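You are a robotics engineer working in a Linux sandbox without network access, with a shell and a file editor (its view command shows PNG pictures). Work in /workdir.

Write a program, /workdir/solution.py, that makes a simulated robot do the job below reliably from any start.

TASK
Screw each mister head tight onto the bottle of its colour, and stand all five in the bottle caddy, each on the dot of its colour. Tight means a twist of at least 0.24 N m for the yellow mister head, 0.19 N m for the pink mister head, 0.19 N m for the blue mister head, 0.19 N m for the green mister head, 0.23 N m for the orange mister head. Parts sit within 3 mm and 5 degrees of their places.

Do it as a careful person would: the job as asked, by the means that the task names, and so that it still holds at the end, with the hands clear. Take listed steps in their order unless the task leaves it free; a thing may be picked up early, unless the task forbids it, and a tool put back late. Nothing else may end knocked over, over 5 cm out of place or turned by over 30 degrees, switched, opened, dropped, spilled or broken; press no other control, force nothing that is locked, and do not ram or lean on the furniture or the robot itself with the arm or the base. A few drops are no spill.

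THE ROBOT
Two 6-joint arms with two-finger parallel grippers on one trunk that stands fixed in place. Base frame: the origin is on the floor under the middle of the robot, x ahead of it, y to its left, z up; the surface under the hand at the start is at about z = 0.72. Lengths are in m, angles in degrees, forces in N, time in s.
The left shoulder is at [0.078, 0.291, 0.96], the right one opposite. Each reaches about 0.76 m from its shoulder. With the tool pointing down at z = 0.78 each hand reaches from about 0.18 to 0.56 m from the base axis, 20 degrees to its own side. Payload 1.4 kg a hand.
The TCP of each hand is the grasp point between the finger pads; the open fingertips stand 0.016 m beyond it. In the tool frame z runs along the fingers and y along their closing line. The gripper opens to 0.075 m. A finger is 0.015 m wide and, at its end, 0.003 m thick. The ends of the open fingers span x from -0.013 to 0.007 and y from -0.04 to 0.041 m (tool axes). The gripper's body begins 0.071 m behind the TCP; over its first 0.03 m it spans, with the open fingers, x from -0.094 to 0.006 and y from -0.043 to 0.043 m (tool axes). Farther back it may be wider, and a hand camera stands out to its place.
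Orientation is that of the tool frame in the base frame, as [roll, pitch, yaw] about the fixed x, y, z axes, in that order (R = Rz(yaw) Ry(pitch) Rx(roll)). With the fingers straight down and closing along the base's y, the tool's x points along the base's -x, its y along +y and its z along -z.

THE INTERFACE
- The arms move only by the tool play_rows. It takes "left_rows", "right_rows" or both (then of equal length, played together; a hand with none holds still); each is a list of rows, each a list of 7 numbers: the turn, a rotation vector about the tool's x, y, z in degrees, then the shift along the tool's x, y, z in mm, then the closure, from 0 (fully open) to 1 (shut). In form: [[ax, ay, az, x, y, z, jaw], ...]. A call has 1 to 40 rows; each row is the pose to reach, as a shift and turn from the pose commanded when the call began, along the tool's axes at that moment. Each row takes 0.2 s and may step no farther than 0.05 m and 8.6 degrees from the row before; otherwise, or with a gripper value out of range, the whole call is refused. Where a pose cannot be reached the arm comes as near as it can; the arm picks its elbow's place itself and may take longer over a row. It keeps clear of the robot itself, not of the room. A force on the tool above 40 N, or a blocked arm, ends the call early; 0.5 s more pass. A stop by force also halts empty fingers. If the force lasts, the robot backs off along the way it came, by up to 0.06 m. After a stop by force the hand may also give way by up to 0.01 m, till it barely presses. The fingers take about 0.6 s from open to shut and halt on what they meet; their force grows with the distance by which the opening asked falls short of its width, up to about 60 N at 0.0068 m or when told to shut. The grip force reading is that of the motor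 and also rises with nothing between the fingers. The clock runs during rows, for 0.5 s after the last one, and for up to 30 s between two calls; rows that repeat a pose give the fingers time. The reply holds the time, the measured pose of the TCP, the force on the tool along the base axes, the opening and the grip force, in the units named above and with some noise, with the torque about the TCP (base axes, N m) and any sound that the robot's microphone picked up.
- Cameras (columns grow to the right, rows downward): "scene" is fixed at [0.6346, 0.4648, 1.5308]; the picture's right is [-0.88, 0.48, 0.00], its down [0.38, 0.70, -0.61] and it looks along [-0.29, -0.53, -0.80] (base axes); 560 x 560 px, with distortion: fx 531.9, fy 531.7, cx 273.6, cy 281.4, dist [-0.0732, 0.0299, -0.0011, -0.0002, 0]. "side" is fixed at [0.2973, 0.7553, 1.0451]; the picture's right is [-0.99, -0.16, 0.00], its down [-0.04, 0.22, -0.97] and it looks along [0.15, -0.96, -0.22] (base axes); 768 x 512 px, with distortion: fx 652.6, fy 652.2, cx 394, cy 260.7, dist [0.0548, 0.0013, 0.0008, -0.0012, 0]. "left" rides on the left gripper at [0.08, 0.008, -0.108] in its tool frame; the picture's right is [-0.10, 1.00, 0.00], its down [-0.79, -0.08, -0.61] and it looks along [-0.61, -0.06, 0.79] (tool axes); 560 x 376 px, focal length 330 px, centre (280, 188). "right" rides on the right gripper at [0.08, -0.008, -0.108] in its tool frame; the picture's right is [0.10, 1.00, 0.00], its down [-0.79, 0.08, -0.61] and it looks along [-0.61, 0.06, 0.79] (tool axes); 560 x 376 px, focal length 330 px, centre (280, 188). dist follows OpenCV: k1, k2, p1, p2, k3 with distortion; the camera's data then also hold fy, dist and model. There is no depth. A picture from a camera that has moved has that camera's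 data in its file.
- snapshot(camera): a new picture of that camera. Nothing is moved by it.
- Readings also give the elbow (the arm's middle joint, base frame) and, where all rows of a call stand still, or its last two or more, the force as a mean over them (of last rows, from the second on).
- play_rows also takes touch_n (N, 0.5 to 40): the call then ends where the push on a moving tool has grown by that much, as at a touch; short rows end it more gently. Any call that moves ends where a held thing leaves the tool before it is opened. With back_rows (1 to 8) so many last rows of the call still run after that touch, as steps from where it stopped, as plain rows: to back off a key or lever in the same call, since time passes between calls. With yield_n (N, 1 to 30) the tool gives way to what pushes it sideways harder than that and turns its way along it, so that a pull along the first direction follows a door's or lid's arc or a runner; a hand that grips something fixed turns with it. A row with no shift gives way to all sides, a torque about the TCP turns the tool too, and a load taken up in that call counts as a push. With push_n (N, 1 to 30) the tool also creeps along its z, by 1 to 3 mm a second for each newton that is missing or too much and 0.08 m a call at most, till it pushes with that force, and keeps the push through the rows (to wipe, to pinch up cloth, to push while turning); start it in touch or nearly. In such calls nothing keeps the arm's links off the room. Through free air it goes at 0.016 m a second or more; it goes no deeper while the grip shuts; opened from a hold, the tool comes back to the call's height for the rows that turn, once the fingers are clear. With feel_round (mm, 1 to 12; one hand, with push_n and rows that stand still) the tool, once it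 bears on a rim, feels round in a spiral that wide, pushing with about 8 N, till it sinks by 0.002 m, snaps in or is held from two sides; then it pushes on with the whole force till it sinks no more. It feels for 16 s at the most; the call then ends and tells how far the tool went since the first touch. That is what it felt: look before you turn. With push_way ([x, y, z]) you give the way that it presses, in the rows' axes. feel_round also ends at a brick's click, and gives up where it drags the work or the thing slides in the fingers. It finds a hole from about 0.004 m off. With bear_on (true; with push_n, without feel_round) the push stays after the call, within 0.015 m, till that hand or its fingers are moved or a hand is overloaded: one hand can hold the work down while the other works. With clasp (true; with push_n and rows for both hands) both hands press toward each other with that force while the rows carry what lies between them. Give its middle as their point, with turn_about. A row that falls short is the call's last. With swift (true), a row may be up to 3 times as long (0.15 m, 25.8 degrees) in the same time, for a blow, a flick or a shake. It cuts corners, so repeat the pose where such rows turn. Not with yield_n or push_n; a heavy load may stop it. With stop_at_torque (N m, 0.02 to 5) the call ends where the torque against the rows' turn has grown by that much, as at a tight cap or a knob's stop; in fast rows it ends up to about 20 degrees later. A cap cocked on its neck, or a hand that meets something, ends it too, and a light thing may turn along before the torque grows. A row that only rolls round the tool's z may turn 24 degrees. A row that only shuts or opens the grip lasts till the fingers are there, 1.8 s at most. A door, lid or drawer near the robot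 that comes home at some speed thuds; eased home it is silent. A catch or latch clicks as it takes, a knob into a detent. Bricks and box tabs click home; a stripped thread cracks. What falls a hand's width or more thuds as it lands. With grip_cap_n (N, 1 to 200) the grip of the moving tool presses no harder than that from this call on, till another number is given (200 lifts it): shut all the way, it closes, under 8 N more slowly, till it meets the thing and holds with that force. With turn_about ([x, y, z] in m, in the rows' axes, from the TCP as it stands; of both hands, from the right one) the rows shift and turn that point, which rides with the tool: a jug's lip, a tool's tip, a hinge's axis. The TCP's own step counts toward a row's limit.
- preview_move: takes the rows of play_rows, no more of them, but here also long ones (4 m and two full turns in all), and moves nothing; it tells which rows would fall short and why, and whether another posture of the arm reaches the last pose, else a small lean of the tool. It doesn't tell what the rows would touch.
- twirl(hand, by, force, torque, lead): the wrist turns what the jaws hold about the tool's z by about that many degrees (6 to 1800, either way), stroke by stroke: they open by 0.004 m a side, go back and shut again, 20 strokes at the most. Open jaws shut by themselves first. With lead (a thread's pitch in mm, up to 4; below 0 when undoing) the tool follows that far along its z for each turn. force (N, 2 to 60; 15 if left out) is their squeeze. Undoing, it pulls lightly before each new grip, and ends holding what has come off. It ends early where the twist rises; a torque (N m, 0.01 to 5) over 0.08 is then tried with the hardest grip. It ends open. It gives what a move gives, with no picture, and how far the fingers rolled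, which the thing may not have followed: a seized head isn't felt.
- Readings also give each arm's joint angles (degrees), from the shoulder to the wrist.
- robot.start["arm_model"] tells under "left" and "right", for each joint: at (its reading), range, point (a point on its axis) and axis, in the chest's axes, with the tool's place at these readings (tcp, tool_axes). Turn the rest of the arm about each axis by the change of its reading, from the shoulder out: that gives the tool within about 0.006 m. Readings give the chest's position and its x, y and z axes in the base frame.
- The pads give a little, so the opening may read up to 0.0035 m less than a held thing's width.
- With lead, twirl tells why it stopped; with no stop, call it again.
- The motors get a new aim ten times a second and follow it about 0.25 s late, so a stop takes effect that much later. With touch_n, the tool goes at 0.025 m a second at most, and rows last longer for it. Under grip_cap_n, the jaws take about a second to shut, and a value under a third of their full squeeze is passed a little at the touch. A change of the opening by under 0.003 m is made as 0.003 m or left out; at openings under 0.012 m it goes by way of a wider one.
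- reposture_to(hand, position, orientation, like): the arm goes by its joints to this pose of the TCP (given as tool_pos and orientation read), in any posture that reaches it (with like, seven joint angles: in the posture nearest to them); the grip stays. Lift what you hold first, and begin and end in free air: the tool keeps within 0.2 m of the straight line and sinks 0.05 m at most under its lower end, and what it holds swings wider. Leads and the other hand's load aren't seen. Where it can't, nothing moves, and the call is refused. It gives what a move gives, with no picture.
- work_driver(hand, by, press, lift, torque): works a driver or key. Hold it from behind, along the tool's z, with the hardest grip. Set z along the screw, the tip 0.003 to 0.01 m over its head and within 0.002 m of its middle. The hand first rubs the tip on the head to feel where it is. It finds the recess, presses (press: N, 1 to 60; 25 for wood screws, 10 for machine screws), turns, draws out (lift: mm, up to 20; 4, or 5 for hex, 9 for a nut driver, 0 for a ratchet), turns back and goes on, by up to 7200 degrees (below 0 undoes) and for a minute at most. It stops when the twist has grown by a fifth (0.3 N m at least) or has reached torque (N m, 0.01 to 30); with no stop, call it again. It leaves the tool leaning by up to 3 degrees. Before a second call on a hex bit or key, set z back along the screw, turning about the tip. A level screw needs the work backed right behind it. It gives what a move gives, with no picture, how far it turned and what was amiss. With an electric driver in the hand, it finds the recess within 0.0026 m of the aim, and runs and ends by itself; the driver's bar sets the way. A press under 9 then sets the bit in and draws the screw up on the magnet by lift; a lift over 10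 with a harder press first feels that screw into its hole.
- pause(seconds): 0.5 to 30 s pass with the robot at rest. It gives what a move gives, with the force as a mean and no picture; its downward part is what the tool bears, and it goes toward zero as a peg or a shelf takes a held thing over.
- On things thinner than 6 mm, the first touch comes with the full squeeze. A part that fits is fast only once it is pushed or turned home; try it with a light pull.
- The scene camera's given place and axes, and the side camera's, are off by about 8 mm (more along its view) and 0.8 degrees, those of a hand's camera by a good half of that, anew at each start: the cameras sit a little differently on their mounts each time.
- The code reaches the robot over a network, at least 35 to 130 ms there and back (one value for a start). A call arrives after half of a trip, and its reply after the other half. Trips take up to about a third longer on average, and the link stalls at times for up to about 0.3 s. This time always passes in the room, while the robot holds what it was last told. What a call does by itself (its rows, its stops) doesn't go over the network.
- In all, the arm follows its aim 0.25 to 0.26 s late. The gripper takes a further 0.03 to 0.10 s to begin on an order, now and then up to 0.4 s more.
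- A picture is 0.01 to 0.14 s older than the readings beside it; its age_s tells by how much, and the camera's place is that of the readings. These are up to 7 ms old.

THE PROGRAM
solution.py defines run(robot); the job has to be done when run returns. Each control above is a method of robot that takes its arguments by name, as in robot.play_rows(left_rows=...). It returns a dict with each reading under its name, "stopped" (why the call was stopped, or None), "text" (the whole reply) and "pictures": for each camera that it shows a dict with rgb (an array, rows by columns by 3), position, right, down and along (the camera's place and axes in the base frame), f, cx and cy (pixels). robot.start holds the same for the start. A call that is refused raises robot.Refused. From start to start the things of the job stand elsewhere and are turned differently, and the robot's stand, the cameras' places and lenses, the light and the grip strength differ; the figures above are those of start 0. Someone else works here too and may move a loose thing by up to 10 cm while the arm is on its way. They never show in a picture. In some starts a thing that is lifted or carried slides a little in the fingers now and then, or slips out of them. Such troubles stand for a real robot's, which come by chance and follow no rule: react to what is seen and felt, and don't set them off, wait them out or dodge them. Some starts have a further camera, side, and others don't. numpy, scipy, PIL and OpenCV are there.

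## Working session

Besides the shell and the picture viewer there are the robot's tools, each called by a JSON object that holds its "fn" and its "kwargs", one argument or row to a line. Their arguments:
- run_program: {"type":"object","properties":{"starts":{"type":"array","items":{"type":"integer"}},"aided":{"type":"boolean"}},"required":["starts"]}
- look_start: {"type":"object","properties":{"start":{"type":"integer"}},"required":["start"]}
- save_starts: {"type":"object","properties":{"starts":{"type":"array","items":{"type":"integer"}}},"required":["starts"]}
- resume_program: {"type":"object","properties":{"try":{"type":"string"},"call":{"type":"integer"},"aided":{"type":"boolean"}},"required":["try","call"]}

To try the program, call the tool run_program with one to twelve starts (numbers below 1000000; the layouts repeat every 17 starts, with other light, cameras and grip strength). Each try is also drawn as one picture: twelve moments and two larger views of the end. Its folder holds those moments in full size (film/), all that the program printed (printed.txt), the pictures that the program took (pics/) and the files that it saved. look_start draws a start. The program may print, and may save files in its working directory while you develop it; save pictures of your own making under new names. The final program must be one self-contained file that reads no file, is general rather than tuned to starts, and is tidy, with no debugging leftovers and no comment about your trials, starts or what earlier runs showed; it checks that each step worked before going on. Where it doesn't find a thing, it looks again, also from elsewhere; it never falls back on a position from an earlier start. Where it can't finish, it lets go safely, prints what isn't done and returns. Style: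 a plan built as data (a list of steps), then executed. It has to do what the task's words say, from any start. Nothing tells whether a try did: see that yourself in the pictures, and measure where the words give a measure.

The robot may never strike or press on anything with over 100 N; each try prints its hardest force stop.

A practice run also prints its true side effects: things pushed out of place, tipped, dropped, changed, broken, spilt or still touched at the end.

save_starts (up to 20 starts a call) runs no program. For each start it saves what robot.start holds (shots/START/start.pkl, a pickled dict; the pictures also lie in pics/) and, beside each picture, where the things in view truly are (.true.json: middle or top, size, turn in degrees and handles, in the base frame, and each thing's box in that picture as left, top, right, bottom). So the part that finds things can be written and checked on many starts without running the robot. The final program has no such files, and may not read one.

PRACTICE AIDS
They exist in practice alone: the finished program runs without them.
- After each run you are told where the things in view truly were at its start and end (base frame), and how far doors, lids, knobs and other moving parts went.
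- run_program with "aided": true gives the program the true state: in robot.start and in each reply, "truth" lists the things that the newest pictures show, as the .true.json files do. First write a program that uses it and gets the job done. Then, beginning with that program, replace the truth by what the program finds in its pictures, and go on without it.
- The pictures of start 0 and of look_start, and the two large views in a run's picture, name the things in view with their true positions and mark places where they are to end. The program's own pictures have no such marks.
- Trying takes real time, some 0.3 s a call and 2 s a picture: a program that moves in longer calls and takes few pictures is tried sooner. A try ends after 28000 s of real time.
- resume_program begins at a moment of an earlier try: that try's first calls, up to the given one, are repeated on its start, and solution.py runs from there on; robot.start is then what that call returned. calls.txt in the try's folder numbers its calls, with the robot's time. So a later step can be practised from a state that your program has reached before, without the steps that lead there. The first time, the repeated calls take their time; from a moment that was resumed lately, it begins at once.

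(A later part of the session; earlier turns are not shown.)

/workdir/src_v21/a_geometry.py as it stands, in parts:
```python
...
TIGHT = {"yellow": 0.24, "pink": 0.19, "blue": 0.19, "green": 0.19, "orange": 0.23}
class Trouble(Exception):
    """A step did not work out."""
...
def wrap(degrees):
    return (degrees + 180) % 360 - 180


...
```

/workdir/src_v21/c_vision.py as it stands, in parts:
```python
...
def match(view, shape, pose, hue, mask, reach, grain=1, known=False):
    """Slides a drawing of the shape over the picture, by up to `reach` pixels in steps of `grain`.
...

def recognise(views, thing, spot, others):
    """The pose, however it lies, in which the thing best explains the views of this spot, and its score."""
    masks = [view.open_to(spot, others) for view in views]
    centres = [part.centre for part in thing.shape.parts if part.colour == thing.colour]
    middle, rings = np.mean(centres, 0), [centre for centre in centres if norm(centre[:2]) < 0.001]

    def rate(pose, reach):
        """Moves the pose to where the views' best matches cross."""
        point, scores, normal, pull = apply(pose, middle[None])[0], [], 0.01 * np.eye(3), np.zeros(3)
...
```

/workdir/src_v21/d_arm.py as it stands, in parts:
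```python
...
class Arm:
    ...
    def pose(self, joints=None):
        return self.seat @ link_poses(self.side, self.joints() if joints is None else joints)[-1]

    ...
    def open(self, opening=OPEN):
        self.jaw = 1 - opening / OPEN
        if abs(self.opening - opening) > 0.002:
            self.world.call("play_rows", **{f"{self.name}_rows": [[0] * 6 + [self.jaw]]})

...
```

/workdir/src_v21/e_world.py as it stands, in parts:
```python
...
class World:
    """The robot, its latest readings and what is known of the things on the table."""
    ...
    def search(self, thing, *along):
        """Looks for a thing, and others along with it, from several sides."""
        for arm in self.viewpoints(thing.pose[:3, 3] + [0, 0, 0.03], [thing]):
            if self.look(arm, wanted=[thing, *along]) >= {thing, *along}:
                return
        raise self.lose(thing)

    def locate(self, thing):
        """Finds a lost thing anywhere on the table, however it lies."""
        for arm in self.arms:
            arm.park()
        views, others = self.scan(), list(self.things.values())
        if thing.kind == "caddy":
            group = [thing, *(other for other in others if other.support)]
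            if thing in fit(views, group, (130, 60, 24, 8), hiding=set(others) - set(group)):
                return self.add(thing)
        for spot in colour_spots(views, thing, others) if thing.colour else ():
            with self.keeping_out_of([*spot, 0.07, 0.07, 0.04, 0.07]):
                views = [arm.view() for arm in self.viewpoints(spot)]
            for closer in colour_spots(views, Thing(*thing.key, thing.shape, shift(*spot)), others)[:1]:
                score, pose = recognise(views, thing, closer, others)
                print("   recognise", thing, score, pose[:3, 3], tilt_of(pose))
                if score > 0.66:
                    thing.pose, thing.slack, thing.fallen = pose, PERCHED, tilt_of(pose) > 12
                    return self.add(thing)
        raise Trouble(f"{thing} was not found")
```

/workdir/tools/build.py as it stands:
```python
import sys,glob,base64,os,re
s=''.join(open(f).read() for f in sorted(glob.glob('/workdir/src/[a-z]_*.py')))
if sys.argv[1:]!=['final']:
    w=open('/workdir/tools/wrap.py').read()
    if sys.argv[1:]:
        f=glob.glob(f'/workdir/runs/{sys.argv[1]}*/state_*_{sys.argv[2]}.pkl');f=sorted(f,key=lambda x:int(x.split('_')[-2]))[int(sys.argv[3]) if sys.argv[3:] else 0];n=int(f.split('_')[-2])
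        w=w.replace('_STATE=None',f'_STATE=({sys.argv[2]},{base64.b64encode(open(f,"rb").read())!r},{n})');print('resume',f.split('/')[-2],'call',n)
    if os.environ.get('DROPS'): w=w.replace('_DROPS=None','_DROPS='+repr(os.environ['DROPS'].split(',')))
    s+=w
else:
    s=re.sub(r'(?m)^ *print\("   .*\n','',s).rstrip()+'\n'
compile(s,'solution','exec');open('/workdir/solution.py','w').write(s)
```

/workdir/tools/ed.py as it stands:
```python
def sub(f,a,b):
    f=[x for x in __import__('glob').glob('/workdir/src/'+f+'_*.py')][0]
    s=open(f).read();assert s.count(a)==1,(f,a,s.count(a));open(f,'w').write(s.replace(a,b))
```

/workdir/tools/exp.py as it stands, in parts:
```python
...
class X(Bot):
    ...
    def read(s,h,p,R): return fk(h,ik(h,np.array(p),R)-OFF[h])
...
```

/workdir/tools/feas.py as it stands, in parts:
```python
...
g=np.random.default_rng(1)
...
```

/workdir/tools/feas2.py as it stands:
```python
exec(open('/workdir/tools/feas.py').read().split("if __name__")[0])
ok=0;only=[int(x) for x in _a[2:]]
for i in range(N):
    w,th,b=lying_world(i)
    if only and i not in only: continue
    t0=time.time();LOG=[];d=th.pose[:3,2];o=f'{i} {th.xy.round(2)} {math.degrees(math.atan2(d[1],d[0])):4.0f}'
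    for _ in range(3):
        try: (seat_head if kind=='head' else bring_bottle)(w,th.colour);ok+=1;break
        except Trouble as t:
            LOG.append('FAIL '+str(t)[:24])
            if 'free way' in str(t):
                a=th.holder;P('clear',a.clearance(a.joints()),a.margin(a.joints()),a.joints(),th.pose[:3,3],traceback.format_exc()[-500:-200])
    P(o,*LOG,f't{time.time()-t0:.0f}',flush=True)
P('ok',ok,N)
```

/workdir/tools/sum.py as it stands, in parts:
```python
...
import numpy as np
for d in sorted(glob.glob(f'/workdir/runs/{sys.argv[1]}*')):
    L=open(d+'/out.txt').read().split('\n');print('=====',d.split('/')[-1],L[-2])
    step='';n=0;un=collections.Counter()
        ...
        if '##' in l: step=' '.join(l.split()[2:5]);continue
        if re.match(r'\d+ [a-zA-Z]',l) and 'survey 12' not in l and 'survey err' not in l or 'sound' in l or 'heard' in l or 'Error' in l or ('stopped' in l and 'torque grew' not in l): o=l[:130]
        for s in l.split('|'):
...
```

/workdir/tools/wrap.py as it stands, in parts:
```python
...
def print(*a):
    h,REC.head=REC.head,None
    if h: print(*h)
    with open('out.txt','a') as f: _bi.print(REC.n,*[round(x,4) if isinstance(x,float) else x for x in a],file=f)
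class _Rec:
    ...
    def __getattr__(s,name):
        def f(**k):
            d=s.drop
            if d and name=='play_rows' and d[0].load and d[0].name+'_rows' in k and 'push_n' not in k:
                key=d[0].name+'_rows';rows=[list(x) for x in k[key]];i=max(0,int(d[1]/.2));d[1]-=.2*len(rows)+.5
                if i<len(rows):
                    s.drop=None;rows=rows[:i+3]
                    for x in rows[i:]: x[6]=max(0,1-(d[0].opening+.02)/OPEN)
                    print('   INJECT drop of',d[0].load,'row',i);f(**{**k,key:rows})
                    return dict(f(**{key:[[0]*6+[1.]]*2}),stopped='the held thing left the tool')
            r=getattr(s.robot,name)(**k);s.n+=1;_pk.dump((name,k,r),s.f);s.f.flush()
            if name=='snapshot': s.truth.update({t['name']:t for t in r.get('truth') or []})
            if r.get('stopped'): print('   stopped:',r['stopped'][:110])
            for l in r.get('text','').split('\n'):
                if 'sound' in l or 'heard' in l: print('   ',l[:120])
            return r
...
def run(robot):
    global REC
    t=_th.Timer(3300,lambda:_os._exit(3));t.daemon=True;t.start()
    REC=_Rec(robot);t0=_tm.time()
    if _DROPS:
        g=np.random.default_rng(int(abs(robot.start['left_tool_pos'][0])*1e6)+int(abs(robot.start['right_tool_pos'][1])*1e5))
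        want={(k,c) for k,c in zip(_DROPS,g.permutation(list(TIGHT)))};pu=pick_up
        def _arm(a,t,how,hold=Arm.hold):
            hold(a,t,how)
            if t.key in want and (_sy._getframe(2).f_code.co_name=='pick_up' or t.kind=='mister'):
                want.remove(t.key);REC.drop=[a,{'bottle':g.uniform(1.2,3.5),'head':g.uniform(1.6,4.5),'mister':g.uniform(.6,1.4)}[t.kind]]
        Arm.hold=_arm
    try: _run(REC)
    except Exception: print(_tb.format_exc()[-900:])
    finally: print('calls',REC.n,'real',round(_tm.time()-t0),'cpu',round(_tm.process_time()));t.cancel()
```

```bash
cd /workdir && cat > /tmp/e.py <<'E'
exec(open('/workdir/tools/ed.py').read())
sub('e','''                if score > 0.66:
''','''                astray = norm(pose[:2, 3] - np.clip(pose[:2, 3], *self.area)) > 0.1    # among other people's things
                if score > (0.7 if astray else 0.55):
''')
s=open('/workdir/tools/wrap.py').read()
s=s.replace("want={(k,c) for k,c in zip(_DROPS,g.permutation(list(TIGHT)))};pu=pick_up","want={(k,c) for k,c in zip(_DROPS,g.permutation(list(TIGHT)))}\n        def _loc(w,t,locate=World.locate,n=Counter()):\n            if n[t.key]>=2: raise Trouble(f'{t} given up')\n            n[t.key]+=1\n            try: locate(w,t);n[t.key]-=1\n            finally: print('   TRUE',*[(x['centre'],x['yaw'],x['tilt']) for x in REC.truth.values() if x['name'] in (f'{t.colour} mister {t.kind}',f'{t.colour} mister head'*(t.kind=='mister'))])\n        World.locate=_loc")
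s=s.replace("'head':g.uniform(1.6,4.5)","'head':g.uniform(2.4,4.6)")
open('/workdir/tools/wrap.py','w').write(s)
E
python /tmp/e.py; timeout 500 python tools/feas2.py head 14 2>&1 | cut -c1-150 | tail -15
```

```text
0 [ 0.5  -0.04]   81 [grasp m15 c-1] hRT90/0:1.0 [grasp m1 c15] hRC-55/0:2.0 t12
1 [ 0.3  -0.09]  111 hRT90/0:0.6 hLC-55/0:1.5 t13
2 [ 0.65 -0.03]  156 hRC-65/0:3.9 hLC-55/0:1.5 t13
3 [ 0.46 -0.08]   21 [grasp m9 c-0] hRC105/0:2.4 hLC-55/0:2.7 t14
4 [ 0.53 -0.06]   58 hLT75/0:1.2 hRC-55/0:1.4 t6
5 [ 0.25 -0.09] -170 hLT90/0:0.9 hLC-55/0:1.2 t10
6 [ 0.3  -0.24]  144 hRT-105/0:1.5 FAIL no way to carry the gree hRT105/0:0.6 hLC-55/0:1.2 t20
7 [ 0.27 -0.14] -161 hRT-75/0:1.9 FAIL no way to carry the blue hLC-65/0:1.2 hRC-55/0:1.1 t21
8 [ 0.24 -0.18] -143 hLT105/0:1.0 hRC-45/0:3.8 t11
9 [0.53 0.06]  -14 hLT105/0:1.1 hRC-55/0:1.6 t6
10 [ 0.56 -0.05]  155 hRC-75/0:1.0 hRC-45/0:3.2 t10
11 [ 0.37 -0.17]  -81 hLT105/0:1.5 [grasp m5 c-3] hRC-65/0:3.1 t12
12 [ 0.34 -0.06]   52 hRC95/0:1.5 [hover m0 c21] hLC-55/0:1.2 t11
13 [ 0.27 -0.2 ]  -31 hRT75/0:0.5 hLC-55/0:3.6 t10
ok 14 14
```

```bash
cd /workdir && timeout 500 python tools/feas2.py bottle 10 2>&1 | cut -c1-150 | tail -11
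```

```text
0 [0.21 0.14]    4 bL90/0:1.0 bR-40/0:0.2 t14
1 [0.55 0.31]  -24 bL110/0:0.9 bR-40/0:0.4 t12
2 [0.47 0.21]   69 bL90/0:0.9 bL60/0:0.4 t15
3 [0.25 0.05]  -85 [grasp m10 c-1] bR-30/0:0.7 t3
4 [0.49 0.02]  -55 FAIL no way to carry the pink FAIL no way to carry the pink FAIL no way to carry the pink t8
5 [0.34 0.28] -132 bL-70/0:0.8 bL60/0:0.4 t16
6 [0.28 0.08] -104 bL70/0:0.4 t2
7 [0.48 0.1 ]   44 bL70/0:0.9 t2
8 [0.58 0.18]   98 bL-70/0:2.1 bR-40/0:0.2 t15
9 [0.29 0.1 ] -110 bR-30/0:0.7 t2
ok 9 10
```

```bash
cd /workdir && DROPS=head,head,head,head,head python tools/build.py
```

```text
(no output)
```

{"fn": "run_program", "kwargs": {
  "starts": [601,602,603,604,605,606,607,608],
  "aided": true
}}

```text
start 601: the program ran to its end; ended at 2763 s after 1419 calls; force stops 1, the hardest at 40 N; side effects: none; picture: runs/022_start601/film.png
truly, at the start (base frame, m): bottle caddy middle [0.479, 0.045, 0.74], turned -94.0 degrees; yellow mister bottle middle [0.442, 0.233, 0.766], turned -87.0 degrees; pink mister bottle middle [0.657, 0.097, 0.766], turned -101.0 degrees; blue mister bottle middle [0.354, 0.24, 0.766], turned -89.0 degrees; green mister bottle middle [0.591, 0.269, 0.766], turned -92.0 degrees; orange mister bottle middle [0.515, 0.204, 0.766], turned -91.0 degrees; yellow mister head middle [0.484, -0.168, 0.794], turned -86.0 degrees; pink mister head middle [0.355, -0.13, 0.794], turned 94.0 degrees; blue mister head middle [0.523, -0.119, 0.794], turned 94.0 degrees; green mister head middle [0.4, -0.174, 0.794], turned -86.0 degrees; orange mister head middle [0.439, -0.124, 0.794], turned 94.0 degrees; battery cover middle [0.514, 0.498, 0.727], turned -90.0 degrees; battery pack middle [0.518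, 0.407, 0.736], turned -90.0 degrees; blue arcade button middle [0.583, 0.445, 0.734], turned -90.0 degrees; red arcade button middle [0.583, 0.509, 0.734], turned -90.0 degrees; screen cloth middle [0.601, -0.467, 0.741], its own corners [[0.594, -0.351, 0.721], [0.583, -0.453, 0.721], [0.531, -0.604, 0.721], [0.648, -0.413, 0.747]], 26% lying open
truly, at the end (base frame, m): bottle caddy middle [0.487, 0.045, 0.74], turned -93.0 degrees; yellow mister bottle middle [0.346, -0.034, 0.766], turned -111.0 degrees; pink mister bottle middle [0.608, -0.057, 0.029], turned -91.0 degrees; blue mister bottle middle [0.516, -0.026, 0.77], turned -178.0 degrees; green mister bottle middle [0.137, 0.125, 0.074], turned -143.0 degrees; orange mister bottle middle [0.35, 0.059, 0.766], turned -118.0 degrees; yellow mister head middle [0.479, -0.103, 0.746], turned 44.0 degrees; pink mister head middle [0.392, 0.3, 0.738], turned -32.0 degrees; blue mister head middle [0.511, -0.037, 0.795], turned 66.0 degrees; green mister head middle [0.369, -0.144, 0.79], turned -140.0 degrees; orange mister head middle [0.473, 0.008, 0.778], turned -51.0 degrees; battery pack middle [0.518, 0.407, 0.736], turned -90.0 degrees; battery cover middle [0.514, 0.498, 0.727], turned -90.0 degrees; drip stand middle [0.44, -0.148, 0.768], turned -86.0 degrees; blue arcade button middle [0.583, 0.445, 0.734], turned -90.0 degrees; red arcade button middle [0.583, 0.509, 0.734], turned -90.0 degrees

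start 602: the program ran to its end; ended at 2056 s after 1002 calls; force stops 0; side effects: none; picture: runs/022_start602/film.png
truly, at the start (base frame, m): bottle caddy middle [0.403, 0.051, 0.74], turned -88.0 degrees; yellow mister bottle middle [0.342, 0.258, 0.766], turned -99.0 degrees; pink mister bottle middle [0.596, 0.111, 0.766], turned -114.0 degrees; blue mister bottle middle [0.264, 0.208, 0.766], turned -104.0 degrees; green mister bottle middle [0.502, 0.209, 0.766], turned -78.0 degrees; orange mister bottle middle [0.414, 0.208, 0.766], turned -81.0 degrees; yellow mister head middle [0.455, -0.181, 0.794], turned -81.0 degrees; pink mister head middle [0.323, -0.154, 0.794], turned 99.0 degrees; blue mister head middle [0.489, -0.129, 0.794], turned 99.0 degrees; green mister head middle [0.372, -0.194, 0.794], turned -81.0 degrees; orange mister head middle [0.406, -0.141, 0.794], turned 99.0 degrees; drip stand middle [0.41, -0.164, 0.768], turned -81.0 degrees; battery pack middle [0.418, 0.407, 0.736], turned -90.0 degrees; white arcade button middle [0.513, 0.385, 0.734], turned -90.0 degrees; blue arcade button middle [0.483, 0.445, 0.734], turned -90.0 degrees; white arcade button middle [0.578, 0.385, 0.734], turned -90.0 degrees
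truly, at the end (base frame, m): bottle caddy middle [0.403, 0.051, 0.74], turned -88.0 degrees; yellow mister bottle middle [0.436, 0.121, 0.77], turned 48.0 degrees; pink mister bottle middle [0.437, 0.054, 0.77], turned -14.0 degrees; blue mister bottle middle [0.439, -0.015, 0.77], turned 74.0 degrees; green mister bottle middle [0.365, 0.118, 0.77], turned 68.0 degrees; orange mister bottle middle [0.245, 0.008, 0.766], turned -147.0 degrees; yellow mister head middle [0.442, 0.132, 0.795], turned -119.0 degrees; pink mister head middle [0.448, 0.048, 0.795], turned 150.0 degrees; blue mister head middle [0.445, -0.026, 0.795], turned 120.0 degrees; green mister head middle [0.353, 0.121, 0.795], turned -15.0 degrees; orange mister head middle [0.357, -0.161, 0.79], turned -105.0 degrees; battery pack middle [0.418, 0.407, 0.736], turned -90.0 degrees; battery cover middle [0.414, 0.498, 0.727], turned -90.0 degrees; blue arcade button middle [0.483, 0.445, 0.734], turned -90.0 degrees; screen cloth middle [0.501, -0.467, 0.741], its own corners [[0.494, -0.351, 0.721], [0.483, -0.453, 0.721], [0.431, -0.604, 0.721], [0.548, -0.413, 0.747]], 26% lying open; red arcade button middle [0.483, 0.509, 0.734], turned -90.0 degrees

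start 603: the program ran to its end; ended at 2175 s after 978 calls; force stops 0; side effects: mi yellow head on the floor; picture: runs/022_start603/film.png
truly, at the start (base frame, m): bottle caddy middle [0.389, 0.04, 0.74], turned -87.0 degrees; yellow mister bottle middle [0.342, 0.258, 0.766], turned -99.0 degrees; pink mister bottle middle [0.524, 0.118, 0.766], turned -87.0 degrees; blue mister bottle middle [0.26, 0.233, 0.766], turned -71.0 degrees; green mister bottle middle [0.507, 0.232, 0.766], turned -115.0 degrees; orange mister bottle middle [0.422, 0.225, 0.766], turned -92.0 degrees; yellow mister head middle [0.505, -0.178, 0.794], turned -91.0 degrees; pink mister head middle [0.38, -0.128, 0.794], turned 89.0 degrees; blue mister head middle [0.548, -0.132, 0.794], turned 89.0 degrees; green mister head middle [0.421, -0.176, 0.794], turned -91.0 degrees; orange mister head middle [0.464, -0.13, 0.794], turned 89.0 degrees; battery pack middle [0.418, 0.407, 0.736], turned -90.0 degrees; battery cover middle [0.414, 0.498, 0.727], turned -90.0 degrees; blue arcade button middle [0.483, 0.445, 0.734], turned -90.0 degrees; red arcade button middle [0.483, 0.509, 0.734], turned -90.0 degrees; screen cloth middle [0.501, -0.467, 0.741], its own corners [[0.494, -0.351, 0.721], [0.483, -0.453, 0.721], [0.431, -0.604, 0.721], [0.548, -0.413, 0.747]], 26% lying open
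truly, at the end (base frame, m): bottle caddy middle [0.389, 0.04, 0.74], turned -87.0 degrees; yellow mister bottle middle [0.254, 0.002, 0.766], turned -53.0 degrees; pink mister bottle middle [0.252, -0.116, 0.766], turned 110.0 degrees; blue mister bottle middle [0.255, 0.09, 0.766], turned -160.0 degrees; green mister bottle middle [0.351, 0.105, 0.77], turned -84.0 degrees; orange mister bottle middle [0.285, -0.061, 0.766], turned -136.0 degrees; yellow mister head middle [0.372, 0.233, 0.026], turned -173.0 degrees; pink mister head middle [0.264, -0.121, 0.795], turned 155.0 degrees; blue mister head middle [0.423, -0.109, 0.79], turned -93.0 degrees; green mister head middle [0.357, 0.094, 0.795], turned 120.0 degrees; orange mister head middle [0.342, -0.313, 0.746], turned 68.0 degrees; battery pack middle [0.418, 0.407, 0.736], turned -90.0 degrees; battery cover middle [0.414, 0.498, 0.727], turned -90.0 degrees; blue arcade button middle [0.483, 0.445, 0.734], turned -90.0 degrees; screen cloth middle [0.501, -0.467, 0.741], its own corners [[0.494, -0.351, 0.721], [0.483, -0.453, 0.721], [0.431, -0.604, 0.721], [0.548, -0.413, 0.747]], 26% lying open; red arcade button middle [0.483, 0.509, 0.734], turned -90.0 degrees

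start 604: the program ran to its end; ended at 2310 s after 1124 calls; force stops 0; side effects: none; picture: runs/022_start604/film.png
truly, at the start (base frame, m): bottle caddy middle [0.407, 0.036, 0.74], turned -79.0 degrees; yellow mister bottle middle [0.343, 0.239, 0.766], turned -95.0 degrees; pink mister bottle middle [0.567, 0.146, 0.766], turned -79.0 degrees; blue mister bottle middle [0.257, 0.222, 0.766], turned -77.0 degrees; green mister bottle middle [0.573, 0.235, 0.766], turned -107.0 degrees; orange mister bottle middle [0.427, 0.243, 0.766], turned -96.0 degrees; yellow mister head middle [0.426, -0.182, 0.794], turned -86.0 degrees; pink mister head middle [0.297, -0.143, 0.794], turned 94.0 degrees; blue mister head middle [0.465, -0.132, 0.794], turned 94.0 degrees; green mister head middle [0.342, -0.187, 0.794], turned -86.0 degrees; orange mister head middle [0.381, -0.138, 0.794], turned 94.0 degrees; battery pack middle [0.418, 0.407, 0.736], turned -90.0 degrees; battery cover middle [0.414, 0.498, 0.727], turned -90.0 degrees; blue arcade button middle [0.483, 0.445, 0.734], turned -90.0 degrees; red arcade button middle [0.483, 0.509, 0.734], turned -90.0 degrees; screen cloth middle [0.501, -0.467, 0.741], its own corners [[0.494, -0.351, 0.721], [0.483, -0.453, 0.721], [0.431, -0.604, 0.721], [0.548, -0.413, 0.747]], 26% lying open
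truly, at the end (base frame, m): bottle caddy middle [0.408, 0.036, 0.74], turned -79.0 degrees; yellow mister bottle middle [0.253, 0.023, 0.766], turned -115.0 degrees; pink mister bottle middle [0.442, 0.043, 0.77], turned -142.0 degrees; blue mister bottle middle [0.454, -0.024, 0.77], turned -95.0 degrees; green mister bottle middle [0.307, -0.037, 0.766], turned -154.0 degrees; orange mister bottle middle [0.387, -0.037, 0.77], turned 43.0 degrees; yellow mister head middle [0.209, -0.107, 0.064], turned 136.0 degrees; pink mister head middle [0.429, 0.043, 0.795], turned 0.0 degrees; blue mister head middle [0.463, -0.033, 0.795], turned 135.0 degrees; green mister head middle [0.39, 0.262, 0.738], turned 143.0 degrees; orange mister head middle [0.378, -0.028, 0.795], turned -45.0 degrees; battery pack middle [0.418, 0.407, 0.736], turned -90.0 degrees; battery cover middle [0.414, 0.498, 0.727], turned -90.0 degrees; blue arcade button middle [0.483, 0.445, 0.734], turned -90.0 degrees; screen cloth middle [0.501, -0.467, 0.741], its own corners [[0.494, -0.351, 0.721], [0.483, -0.453, 0.721], [0.431, -0.604, 0.721], [0.548, -0.413, 0.747]], 26% lying open; red arcade button middle [0.483, 0.509, 0.734], turned -90.0 degrees

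start 605: the program ran to its end; ended at 1393 s after 733 calls; force stops 0; side effects: mi pink head on the floor; picture: runs/022_start605/film.png
truly, at the start (base frame, m): bottle caddy middle [0.39, 0.041, 0.74], turned -79.0 degrees; yellow mister bottle middle [0.342, 0.258, 0.766], turned -99.0 degrees; pink mister bottle middle [0.559, 0.175, 0.766], turned -117.0 degrees; blue mister bottle middle [0.263, 0.212, 0.766], turned -107.0 degrees; green mister bottle middle [0.524, 0.26, 0.766], turned -94.0 degrees; orange mister bottle middle [0.443, 0.221, 0.766], turned -104.0 degrees; yellow mister head middle [0.531, -0.194, 0.794], turned -95.0 degrees; pink mister head middle [0.409, -0.136, 0.794], turned 85.0 degrees; blue mister head middle [0.577, -0.151, 0.794], turned 85.0 degrees; green mister head middle [0.447, -0.187, 0.794], turned -95.0 degrees; orange mister head middle [0.493, -0.144, 0.794], turned 85.0 degrees; screen cloth middle [0.501, -0.467, 0.741], its own corners [[0.494, -0.351, 0.721], [0.483, -0.453, 0.721], [0.431, -0.604, 0.721], [0.548, -0.413, 0.747]], 26% lying open; battery pack middle [0.418, 0.407, 0.736], turned -90.0 degrees; white arcade button middle [0.513, 0.385, 0.734], turned -90.0 degrees; blue arcade button middle [0.483, 0.445, 0.734], turned -90.0 degrees; drip stand middle [0.491, -0.167, 0.768], turned -95.0 degrees
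truly, at the end (base frame, m): bottle caddy middle [0.39, 0.042, 0.74], turned -79.0 degrees; yellow mister bottle middle [0.41, 0.115, 0.77], turned 170.0 degrees; pink mister bottle middle [0.258, 0.003, 0.766], turned 164.0 degrees; blue mister bottle middle [0.278, -0.087, 0.766], turned -92.0 degrees; green mister bottle middle [0.26, 0.092, 0.766], turned -95.0 degrees; orange mister bottle middle [0.37, -0.031, 0.77], turned 143.0 degrees; yellow mister head middle [0.416, 0.126, 0.795], turned -120.0 degrees; pink mister head middle [0.189, -0.341, 0.058], turned -85.0 degrees; blue mister head middle [0.741, -0.243, 0.738], turned 90.0 degrees; green mister head middle [0.359, 0.044, 0.782], turned 49.0 degrees; orange mister head middle [0.361, -0.023, 0.795], turned -45.0 degrees; battery pack middle [0.418, 0.407, 0.736], turned -90.0 degrees; battery cover middle [0.414, 0.498, 0.727], turned -90.0 degrees; blue arcade button middle [0.483, 0.445, 0.734], turned -90.0 degrees; screen cloth middle [0.501, -0.467, 0.741], its own corners [[0.494, -0.351, 0.721], [0.483, -0.453, 0.721], [0.431, -0.604, 0.721], [0.548, -0.413, 0.747]], 26% lying open; red arcade button middle [0.483, 0.509, 0.734], turned -90.0 degrees

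start 606: the program ran to its end; ended at 1941 s after 890 calls; force stops 0; side effects: mi orange head on the floor; picture: runs/022_start606/film.png
truly, at the start (base frame, m): bottle caddy middle [0.429, 0.047, 0.74], turned -84.0 degrees; yellow mister bottle middle [0.342, 0.258, 0.766], turned -99.0 degrees; pink mister bottle middle [0.573, 0.234, 0.766], turned -82.0 degrees; blue mister bottle middle [0.253, 0.242, 0.766], turned -88.0 degrees; green mister bottle middle [0.488, 0.254, 0.766], turned -97.0 degrees; orange mister bottle middle [0.414, 0.208, 0.766], turned -81.0 degrees; yellow mister head middle [0.446, -0.192, 0.794], turned -99.0 degrees; pink mister head middle [0.328, -0.127, 0.794], turned 81.0 degrees; blue mister head middle [0.494, -0.152, 0.794], turned 81.0 degrees; green mister head middle [0.363, -0.179, 0.794], turned -99.0 degrees; orange mister head middle [0.411, -0.139, 0.794], turned 81.0 degrees; battery pack middle [0.418, 0.407, 0.736], turned -90.0 degrees; battery cover middle [0.414, 0.498, 0.727], turned -90.0 degrees; screen cloth middle [0.501, -0.467, 0.741], its own corners [[0.494, -0.351, 0.721], [0.483, -0.453, 0.721], [0.431, -0.604, 0.721], [0.548, -0.413, 0.747]], 26% lying open; blue arcade button middle [0.483, 0.445, 0.734], turned -90.0 degrees; red arcade button middle [0.483, 0.509, 0.734], turned -90.0 degrees
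truly, at the end (base frame, m): bottle caddy middle [0.429, 0.047, 0.74], turned -84.0 degrees; yellow mister bottle middle [0.456, 0.119, 0.77], turned -135.0 degrees; pink mister bottle middle [0.463, 0.052, 0.77], turned -144.0 degrees; blue mister bottle middle [0.282, -0.004, 0.766], turned -43.0 degrees; green mister bottle middle [0.387, 0.112, 0.77], turned -21.0 degrees; orange mister bottle middle [0.512, 0.12, 0.029], turned -79.0 degrees; yellow mister head middle [0.462, 0.13, 0.795], turned -120.0 degrees; pink mister head middle [0.476, 0.049, 0.795], turned 166.0 degrees; blue mister head middle [0.493, -0.073, 0.743], turned -106.0 degrees; green mister head middle [0.374, 0.112, 0.795], turned 0.0 degrees; orange mister head middle [0.55, -0.091, 0.018], turned 94.0 degrees; battery pack middle [0.418, 0.407, 0.736], turned -90.0 degrees; battery cover middle [0.414, 0.498, 0.727], turned -90.0 degrees; blue arcade button middle [0.483, 0.445, 0.734], turned -90.0 degrees; screen cloth middle [0.501, -0.467, 0.741], its own corners [[0.494, -0.351, 0.721], [0.483, -0.453, 0.721], [0.431, -0.604, 0.721], [0.548, -0.413, 0.747]], 26% lying open; red arcade button middle [0.483, 0.509, 0.734], turned -90.0 degrees

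start 607: the program ran to its end; ended at 2243 s after 1098 calls; force stops 0; side effects: none; picture: runs/022_start607/film.png
truly, at the start (base frame, m): bottle caddy middle [0.406, 0.053, 0.74], turned -88.0 degrees; yellow mister bottle middle [0.34, 0.254, 0.766], turned -88.0 degrees; pink mister bottle middle [0.576, 0.226, 0.766], turned -69.0 degrees; blue mister bottle middle [0.263, 0.205, 0.766], turned -97.0 degrees; green mister bottle middle [0.488, 0.251, 0.766], turned -97.0 degrees; orange mister bottle middle [0.414, 0.208, 0.766], turned -81.0 degrees; yellow mister head middle [0.469, -0.175, 0.794], turned -83.0 degrees; pink mister head middle [0.338, -0.145, 0.794], turned 97.0 degrees; blue mister head middle [0.504, -0.124, 0.794], turned 97.0 degrees; green mister head middle [0.385, -0.186, 0.794], turned -83.0 degrees; orange mister head middle [0.421, -0.134, 0.794], turned 97.0 degrees; screen cloth middle [0.501, -0.467, 0.741], its own corners [[0.494, -0.351, 0.721], [0.483, -0.453, 0.721], [0.431, -0.604, 0.721], [0.548, -0.413, 0.747]], 26% lying open; battery pack middle [0.418, 0.407, 0.736], turned -90.0 degrees; white arcade button middle [0.513, 0.385, 0.734], turned -90.0 degrees; drip stand middle [0.424, -0.157, 0.768], turned -83.0 degrees; blue arcade button middle [0.483, 0.445, 0.734], turned -90.0 degrees
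truly, at the end (base frame, m): bottle caddy middle [0.406, 0.053, 0.74], turned -88.0 degrees; yellow mister bottle middle [0.257, 0.009, 0.766], turned -45.0 degrees; pink mister bottle middle [0.441, 0.055, 0.77], turned -102.0 degrees; blue mister bottle middle [0.444, -0.013, 0.77], turned -21.0 degrees; green mister bottle middle [0.369, 0.12, 0.77], turned 68.0 degrees; orange mister bottle middle [0.374, -0.016, 0.77], turned 87.0 degrees; yellow mister head middle [0.379, -0.086, 0.778], turned -162.0 degrees; pink mister head middle [0.452, 0.061, 0.795], turned -150.0 degrees; blue mister head middle [0.447, -0.025, 0.795], turned 106.0 degrees; green mister head middle [0.363, 0.109, 0.795], turned 60.0 degrees; orange mister head middle [0.381, -0.027, 0.795], turned 120.0 degrees; battery pack middle [0.418, 0.407, 0.736], turned -90.0 degrees; battery cover middle [0.414, 0.498, 0.727], turned -90.0 degrees; blue arcade button middle [0.483, 0.445, 0.734], turned -90.0 degrees; screen cloth middle [0.501, -0.467, 0.741], its own corners [[0.494, -0.351, 0.721], [0.483, -0.453, 0.721], [0.431, -0.604, 0.721], [0.548, -0.413, 0.747]], 26% lying open; red arcade button middle [0.483, 0.509, 0.734], turned -90.0 degrees

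start 608: the program ran to its end; ended at 2019 s after 999 calls; force stops 0; side effects: none; picture: runs/022_start608/film.png
truly, at the start (base frame, m): bottle caddy middle [0.387, 0.037, 0.74], turned -92.0 degrees; yellow mister bottle middle [0.342, 0.258, 0.766], turned -99.0 degrees; pink mister bottle middle [0.558, 0.131, 0.766], turned -93.0 degrees; blue mister bottle middle [0.265, 0.23, 0.766], turned -84.0 degrees; green mister bottle middle [0.538, 0.238, 0.766], turned -76.0 degrees; orange mister bottle middle [0.447, 0.239, 0.766], turned -92.0 degrees; yellow mister head middle [0.525, -0.194, 0.794], turned -83.0 degrees; pink mister head middle [0.394, -0.164, 0.794], turned 97.0 degrees; blue mister head middle [0.56, -0.143, 0.794], turned 97.0 degrees; green mister head middle [0.441, -0.205, 0.794], turned -83.0 degrees; orange mister head middle [0.477, -0.154, 0.794], turned 97.0 degrees; battery pack middle [0.418, 0.407, 0.736], turned -90.0 degrees; battery cover middle [0.414, 0.498, 0.727], turned -90.0 degrees; screen cloth middle [0.501, -0.467, 0.741], its own corners [[0.494, -0.351, 0.721], [0.483, -0.453, 0.721], [0.431, -0.604, 0.721], [0.548, -0.413, 0.747]], 26% lying open; blue arcade button middle [0.483, 0.445, 0.734], turned -90.0 degrees; red arcade button middle [0.483, 0.509, 0.734], turned -90.0 degrees
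truly, at the end (base frame, m): bottle caddy middle [0.387, 0.037, 0.74], turned -92.0 degrees; yellow mister bottle middle [0.424, 0.103, 0.77], turned 135.0 degrees; pink mister bottle middle [0.421, 0.036, 0.77], turned -141.0 degrees; blue mister bottle middle [0.419, -0.032, 0.77], turned -98.0 degrees; green mister bottle middle [0.356, 0.105, 0.77], turned -108.0 degrees; orange mister bottle middle [0.351, -0.031, 0.77], turned -22.0 degrees; yellow mister head middle [0.427, 0.115, 0.795], turned -106.0 degrees; pink mister head middle [0.41, 0.043, 0.795], turned -30.0 degrees; blue mister head middle [0.422, -0.044, 0.795], turned 105.0 degrees; green mister head middle [0.349, 0.094, 0.795], turned 60.0 degrees; orange mister head middle [0.354, -0.043, 0.795], turned 105.0 degrees; battery pack middle [0.418, 0.407, 0.736], turned -90.0 degrees; blue arcade button middle [0.483, 0.445, 0.734], turned -90.0 degrees; screen cloth middle [0.501, -0.467, 0.741], its own corners [[0.494, -0.351, 0.721], [0.483, -0.453, 0.721], [0.431, -0.604, 0.721], [0.548, -0.413, 0.747]], 26% lying open; white arcade button middle [0.513, 0.385, 0.734], turned -90.0 degrees; yellow arcade button middle [0.548, 0.445, 0.734], turned -90.0 degrees
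```

```bash
cd /workdir && cat > tools/drops.py <<'E'
# drops.py RUN : the story of each drop
import sys,glob,re
for d in sorted(glob.glob(f'/workdir/runs/{sys.argv[1]}*')):
    L=open(d+'/out.txt').read().split('\n');print('=====',d[-3:],L[-2]);story={};col=None
    for l in L[:-2]:
        w=l.split()
        if len(w)<2: continue
        if w[1]=='##': col=w[4];continue
        o=None
        if 'INJECT' in l: o=f'{w[0]}:DROP{w[-1]}'
        elif w[1]=='recognise': o=f'r{float(w[5]):.2f}/{float(w[-1]):.0f}'
        elif w[1]=='TRUE': o='T'+re.sub(r'[\[\]() ]|\.0\b','',l.split('TRUE')[1]).replace('0.','.')
        elif w[1]=='carry':
            m=re.search(r'(left|right) (held)? h (\S+) pitch (\d+) twist \S+ cost (\S+)',l)
            if int(m[4])>50 or m[3] not in('0.041','0.080','0.118') or float(m[5])>1.5: o=f'{m[1][0]}{"*" if m[2] else ""}[{m[3].replace("0.0","").replace("0.","")}/{m[4]} c{float(m[5]):.1f}]'
        elif 'off dot' in l: o='OK'
        elif 'stopped' in l and 'torque grew' not in l and 'left the tool' not in l: o=f'{w[0]}:STOP '+l.split('):')[-1][:22]
        elif re.match(r'\d+ [a-z ]+: ',l) and not l.split()[1].startswith(('stopped','heard')) : o=w[0]+':'+re.sub(r'the |\b(yellow|pink|blue|green|orange) ','',l.split(': ',1)[1])[:26].replace(' ','_')
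        if o and (not story.get(col) or story[col][-1]!=o) and 'given_up' not in o: story.setdefault(col,[]).append(o)
    for c,s in story.items():
        if s!=['OK'] and (not sys.argv[2:] or s[-1]!='OK' or sys.argv[2]=='all'): print(' ',c[:2],*s)
E
python tools/drops.py 022 | cut -c1-420
```

```text
===== 601 1419 calls 1419 real 2434 cpu 513
  ye 56:DROP4 58:head_slipped_out_of_right_ r0.83/76 T.475,-.099,.75,43,76 100:no_way_to_carry_head_was_f 946:no_way_to_carry_head_was_f 960:no_way_to_carry_head_was_f 974:no_way_to_carry_head_was_f 988:no_way_to_carry_head_was_f 1003:no_way_to_carry_head_was_f
  pi 129:DROP4 131:head_slipped_out_of_right_ r0.69/172 T.337,-.048,.778,-36,172 l[-45/44 c1.3] 224:no_way_to_carry_head_was_f l[-45/44 c0.9] 243:no_way_to_carry_head_was_f l[-45/44 c0.9] 256:no_way_to_carry_head_was_f l[-45/44 c0.9] 270:no_way_to_carry_head_was_f l[-45/56 c1.1] 1036:no_way_to_carry_head_was_f l[-45/31 c0.7] 1071:no_way_to_carry_head_was_f l[-45/13 c0.6] r[04/45 c1.8] 1150:bottle_is_not_where_it_was 
  bl 298:DROP4 300:head_slipped_out_of_right_ r0.73/122 T.453,-.049,.8,162,122 l[-45/35 c3.3] 378:no_way_to_carry_head_was_f l[-45/31 c0.7] l[04/55 c1.7] OK
  gr 549:DROP4 551:head_slipped_out_of_right_ r0.36/101 r0.38/85 T.371,-.148,.79,-140,172 604:head_was_not_found r0.39/116 r0.70/172 T.371,-.148,.79,-140,172 r[-45/52 c0.8] 682:right_arm_finds_no_free_wa r*[-45/51 c0.0] 711:right_arm_finds_no_free_wa r*[-45/51 c0.0] 737:right_arm_finds_no_free_wa 739:STOP  the force on the tool 1301:STOP  the force on the tool 1324:bottle_is_not_where_it_was T.137,.125,.074,-143,88 1
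  or 774:head_is_not_where_it_was r0.87/7 T.446,-.125,.806,127,7 837:DROP6 839:head_slipped_out_of_right_ r0.70/130 T.473,.008,.778,-51,131 896:no_way_to_carry_head_was_f 910:no_way_to_carry_head_was_f 924:no_way_to_carry_head_was_f 1415:no_way_to_carry_head_was_f
===== 602 1002 calls 1002 real 1869 cpu 363
  ye 58:DROP3 60:head_slipped_out_of_right_ r0.89/5 T.451,-.182,.794,-68,4 OK
  pi 222:DROP4 224:head_slipped_out_of_right_ r0.80/124 T.357,-.06,.76,11,124 l[-45/37 c0.8] 286:no_way_to_carry_head_was_f l[-45/11 c0.6] l[04/55 c1.8] OK
  bl 445:DROP1 447:head_slipped_out_of_right_ r0.84/98 T.471,-.145,.75,55,99 l[-45/44 c1.3] 510:no_way_to_carry_head_was_f l[-45/26 c0.5] l[04/45 c1.6] OK
  gr 639:DROP2 641:head_slipped_out_of_right_ r0.86/4 T.37,-.194,.794,-68,4 OK
  or 804:DROP7 806:head_slipped_out_of_right_ r0.58/139 T.357,-.161,.79,-105,172 853:no_way_to_carry_head_was_f 870:head_is_not_where_it_was r0.50/116 r0.67/75 r0.67/120 T.357,-.161,.79,-105,172 936:head_was_not_found r0.49/130 r0.67/115 r0.68/79 T.357,-.161,.79,-105,172 997:head_was_not_found
===== 603 978 calls 978 real 1837 cpu 414
  ye 55:DROP11 57:head_slipped_out_of_right_ r0.12/77 r0.37/40 r0.01/93 T.372,.233,.026,-173,81 125:head_was_not_found r0.03/85 r0.14/72 r0.03/46 T.372,.233,.026,-173,81 193:head_was_not_found
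  pi 224:DROP0 226:head_slipped_out_of_right_ r0.86/0 T.277,-.104,.795,137,0 306:bottle_is_not_where_it_was T.253,-.403,.901,135,1 323:bottle_was_not_found T.253,-.403,.901,135,1 340:bottle_was_not_found 343:STOP  the force on the tool
  bl 369:DROP4 371:head_slipped_out_of_right_ r0.42/99 r0.54/118 r0.42/81 T.423,-.109,.79,-93,172 440:head_was_not_found r0.44/109 r0.52/119 r0.12/107 T.423,-.109,.79,-93,172 504:head_was_not_found
  gr 531:DROP8 533:head_slipped_out_of_right_ r0.71/99 T.3,-.158,.738,156,99 r[-45/30 c0.8] 619:no_way_to_carry_head_was_f r[-45/11 c0.7] 650:no_way_to_carry_head_was_f r[-45/13 c0.6] 679:no_way_to_carry_head_was_f r[-45/13 c0.5] l[04/55 c5.2] OK
  or 840:DROP2 842:head_slipped_out_of_right_ r0.63/81 r0.64/115 r0.60/114 T.342,-.313,.746,68,81 908:head_was_not_found r0.54/87 r0.65/74 r0.53/71 T.342,-.313,.746,68,81 972:head_was_not_found
===== 604 1124 calls 1124 real 2247 cpu 397
  ye 54:DROP11 56:head_slipped_out_of_right_ r0.25/50 r0.30/134 r0.09/89 T.205,-.111,.064,131,99 126:head_was_not_found r0.24/168 r0.10/15 r0.24/142 T.206,-.111,.064,132,99 194:head_was_not_found
  pi 220:DROP4 222:head_slipped_out_of_right_ r0.81/82 T.301,.057,.745,152,81 r[04/48 c4.8] r[04/55 c1.9] 329:head_does_not_sit_on_its_b r*[04/51 c0.7] OK
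  bl 440:DROP6 442:head_slipped_out_of_right_ r0.55/145 r0.29/142 r0.14/107 T.406,-.02,.777,-36,145 508:head_was_not_found r0.40/151 r0.61/144 T.406,-.02,.777,-36,145 l[-45/35 c3.2] r[04/55 c3.3] 638:no_way_to_carry_mister_was OK
  gr 669:DROP5 671:head_slipped_out_of_right_ r0.60/172 T.219,-.197,.778,-72,172 r[-45/56 c0.9] 737:no_way_to_carry_head_was_f l[04/44 c0.7] 744:no_way_to_carry_head_was_f l*[04/44 c0.2] 744:no_way_to_carry_head_was_f l*[04/44 c0.2] 744:no_way_to_carry_head_was_f l[04/44 c0.5] r[04/45 c3.9] 1076:bottle_is_not_where_it_was T.307,-.037,.766,-154,0 1094:bottle_was_not_found T.307,-.037,.766,-154,0 1111:bottle_was_not_fo
  or 772:DROP0 774:head_slipped_out_of_right_ r0.88/7 T.371,-.138,.806,59,7 OK
  No 930:mister_is_not_seen_on_its_
===== 605 733 calls 733 real 1070 cpu 199
  ye 55:DROP0 57:head_slipped_out_of_right_ r0.85/0 T.536,-.196,.794,-120,0 OK
  pi 226:DROP8 228:head_slipped_out_of_right_ T.189,-.341,.058,-85,172 263:head_was_not_found T.189,-.341,.058,-85,172 295:head_was_not_found
  bl 323:DROP2 325:head_slipped_out_of_right_ r0.33/86 r0.12/113 r0.61/102 T.741,-.243,.738,90,99 386:head_was_not_found r0.38/98 r0.61/102 r0.38/94 T.741,-.243,.738,90,99 445:head_was_not_found
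  gr 473:DROP6 475:head_slipped_out_of_right_ r0.61/172 T.359,.043,.782,50,172 520:no_way_to_carry_head_was_f 727:no_way_to_carry_head_was_f
  or 549:DROP1 551:head_slipped_out_of_right_ r0.74/141 T.451,-.059,.772,-164,142 r[-45/23 c0.9] r[04/65 c1.2] OK
===== 606 890 calls 890 real 1812 cpu 358
  ye 54:DROP8 56:head_slipped_out_of_right_ r0.76/106 T.336,-.064,.776,117,106 l[-45/35 c1.5] 121:no_way_to_carry_head_was_f l[-45/31 c0.7] l[04/55 c1.5] OK
  pi 271:DROP0 273:head_slipped_out_of_right_ r0.37/171 r0.77/173 T.26,-.078,.778,-131,172 r[-45/44 c1.3] l[04/55 c5.9] OK
  bl 460:DROP1 462:head_slipped_out_of_right_ r0.62/79 T.493,-.073,.743,-106,78 506:no_way_to_carry_head_was_f 887:no_way_to_carry_head_was_f
  gr 530:DROP10 532:head_slipped_out_of_right_ r0.30/128 r0.64/114 T.374,.003,.769,-120,114 r[-45/30 c0.8] l[04/55 c1.3] 618:bottle_has_been_moved l*[04/55 c0.7] OK
  or 741:DROP10 743:head_slipped_out_of_right_ r0.66/74 r0.70/81 r0.52/79 T.55,-.091,.018,94,99 815:head_was_not_found r0.65/74 r0.65/106 r0.53/79 T.55,-.091,.018,94,99 884:head_was_not_found
===== 607 1098 calls 1098 real 1956 cpu 379
  ye 55:DROP3 57:head_slipped_out_of_right_ r0.54/89 r0.44/108 r0.03/73 T.389,-.084,.778,-158,172 119:head_was_not_found r0.53/105 r0.06/87 r0.19/134 T.389,-.084,.778,-158,172 185:head_was_not_found
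  pi 210:DROP7 212:head_slipped_out_of_right_ r0.88/99 T.231,-.066,.738,-72,99 257:no_way_to_carry_head_was_f l[-45/13 c0.7] l[04/65 c1.2] OK
  bl 285:DROP2 287:head_slipped_out_of_right_ r0.16/103 r0.79/98 T.449,-.223,.749,-150,97 r[04/15 c2.3] l[04/55 c3.5] OK
  gr 492:DROP3 494:head_slipped_out_of_right_ r0.74/105 T.378,.019,.758,177,105 l[-45/44 c5.5] 576:no_way_to_carry_head_was_f l[-45/11 c0.7] l[04/55 c1.5] OK
  or 733:DROP3 735:head_slipped_out_of_right_ r0.81/106 T.399,-.117,.779,-69,106 l[-45/35 c0.9] 821:no_way_to_carry_head_was_f l[04/25 c0.7] r[04/45 c3.6] OK
===== 608 999 calls 999 real 1816 cpu 286
  ye 57:DROP7 59:head_slipped_out_of_right_ r0.27/165 r0.71/172 T.486,.059,.778,89,172 l[-45/44 c1.0] r[04/55 c5.8] OK
  pi 285:DROP8 287:head_slipped_out_of_right_ r0.81/22 T.27,-.012,.806,140,22 346:bottle_has_been_moved OK
  bl 437:DROP6 439:head_slipped_out_of_right_ r0.88/99 T.257,-.102,.738,108,99 r[-45/13 c0.6] r[04/55 c1.4] OK
  gr 604:DROP4 606:head_slipped_out_of_right_ r0.71/172 T.434,-.165,.79,42,172 l[-45/35 c3.5] r[04/55 c2.1] OK
  or 802:DROP3 804:head_slipped_out_of_right_ r0.46/111 r0.73/172 T.472,-.217,.79,-53,172 r[-45/63 c1.9] 886:no_way_to_carry_head_was_f l[04/44 c0.5] r[04/55 c1.0] OK
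```

```bash
cd /workdir && sh() { awk -v a=$2 -v b=$3 '$1>=a && $1<=b' runs/022_start$1/out.txt | cut -c1-${4:-175}; }; sh 603 268 306; echo; sh 604 1040 1076; echo;  sh 601 1112 1150
```

```text
269    watch left 1.97 -120 44 0 0.25
271    watch left 2.52 -45 44 0 0.25
272    recognise the pink head 0.8644 [ 0.268 -0.094  0.803] 0.1988
272    TRUE ([0.277, -0.104, 0.795], 137.0, 0)
277 ## 9 seat_head pink t 593.6
277    grasp r pi-h d[1.3 1.7 -0.6] tilt 0.4 e[-0.1 1.1 -0.5] T0
282    carry right  h 0.041 pitch 0 twist 0 cost 0.04 w 0.0183 goal [ 0.265 -0.088] heading 140
285    watch left 1.53 -75 68 -50 0.36
288    line_up rl pi-b UNSEEN | pi-h* d[-0.1 0.9 1. ] tilt 0.4 e[1.9 -0.3 0.6] T1
289    watch left 1.99 -120 68 0 0.36
292    line_up rl pi-b UNSEEN | pi-h* d[-1.2 0.4 -0.8] tilt 0.4 e[1. -0.8 -0.7] T1
293    watch left 2.57 -60 68 -50 0.36
296    line_up rl pi-b UNSEEN | pi-h* d[0.5 -0.2 0.5] tilt 0.1 e[1.8 -0.9 0.5] T1
297    watch left 3.1 -120 68 0 0.36
299    line_up rl pi-b UNSEEN | pi-h* d[-0.2 -0. -0.4] tilt 0.1 e[1.8 -0.8 0.1] T1
300    watch left 3.68 -60 68 -50 0.36
302    line_up rl pi-b UNSEEN | pi-h* d[0.2 -0.1 0.5] tilt 0.1 e[2. -0.8 -0.3] T1
303    watch left 4.19 -45 68 -50 0.36
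305    line_up rl pi-b UNSEEN | pi-h* d[-0.3 0.1 -0.2] tilt 0.1 e[1.9 -0.7 -0.5] T1
306    watch left 4.71 -105 68 0 0.36
306 seat head: the pink bottle is not where it was

1040    grasp r gr-h UNSEEN
1048    carry right  h 0.004 pitch 45 twist 0 cost 3.92 w 0.0289 goal [ 0.299 -0.041] heading 125
1050    watch left 1.79 -120 68 0 0.3
1053    line_up rl gr-b UNSEEN | gr-h* d[0.3 -2.6 0.7] tilt 6.6 e[0. -6.8 -0.2] T0
1054    watch left 2.93 -120 68 0 0.3
1058    line_up rl gr-b UNSEEN | gr-h* d[-1.3 4.4 -0.3] tilt 5.5 e[-2. -1.9 -0. ] T7
1059    watch left 3.94 -120 68 0 0.3
1063    line_up rl gr-b UNSEEN | gr-h* d[1.9 -5.2 0.7] tilt 6.0 e[-0.7 -6.4 0.4] T2
1064    watch left 4.89 -120 68 0 0.3
1067    line_up rl gr-b UNSEEN | gr-h* d[-1.9 5.3 -0.1] tilt 4.3 e[-1.2 -2.8 -0.5] T6
1068    watch left 5.86 -120 68 0 0.3
1072    line_up rl gr-b UNSEEN | gr-h* d[1.8 -5.5 0.6] tilt 6.3 e[-0.7 -7.5 0. ] T2
1076    line_up rl gr-b UNSEEN | gr-h* d[-1.5 5.4 -0.2] tilt 6.3 e[-2.2 -1.7 0.1] T8
1076 seat head: the green bottle is not where it was

1114    watch left 0.67 -30 44 -50 0.2
1115    search l pi-h d[-1.9 1. 0.5] tilt 98.7 e[-2.2 1.8 2. ] T99
1119    grasp r pi-h UNSEEN
1125    carry right  h 0.004 pitch 45 twist 0 cost 1.76 w 0.029 goal [0.349 0.069] heading 150
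1128    watch left 1.77 -105 68 0 0.3
1132    line_up rl pi-b d[-1.4 0.7 -0. ] tilt 0.0 e[-2.6 -0.5 -0.2] T0 | pi-h* d[2.4 -3.4 -1.5] tilt 9.4 e[3.9 -5.4 -2.4] T3
1136    line_up rl pi-b UNSEEN | pi-h* d[0.2 -0.6 -0.6] tilt 1.4 e[4.6 -6.8 -4.1] T6
1137    watch left 3.76 -105 68 0 0.3
1140    line_up rl pi-b UNSEEN | pi-h* d[0.5 0.1 0.7] tilt 0.3 e[4.4 -6.8 -3.5] T8
1141    watch left 4.75 -105 68 0 0.3
1143    line_up rl pi-b UNSEEN | pi-h* d[0.3 0.2 0.2] tilt 0.5 e[4.7 -6.7 -3.2] T8
1144    watch left 5.77 -105 68 0 0.3
1146    line_up rl pi-b UNSEEN | pi-h* d[-1.8 0. -0.8] tilt 2.0 e[2.6 -6.7 -4. ] T8
1150    line_up rl pi-b UNSEEN | pi-h* d[1.5 -0.7 -0.2] tilt 1.8 e[2.4 -6.1 -3.3] T6
1150 seat head: the pink bottle is not where it was
```

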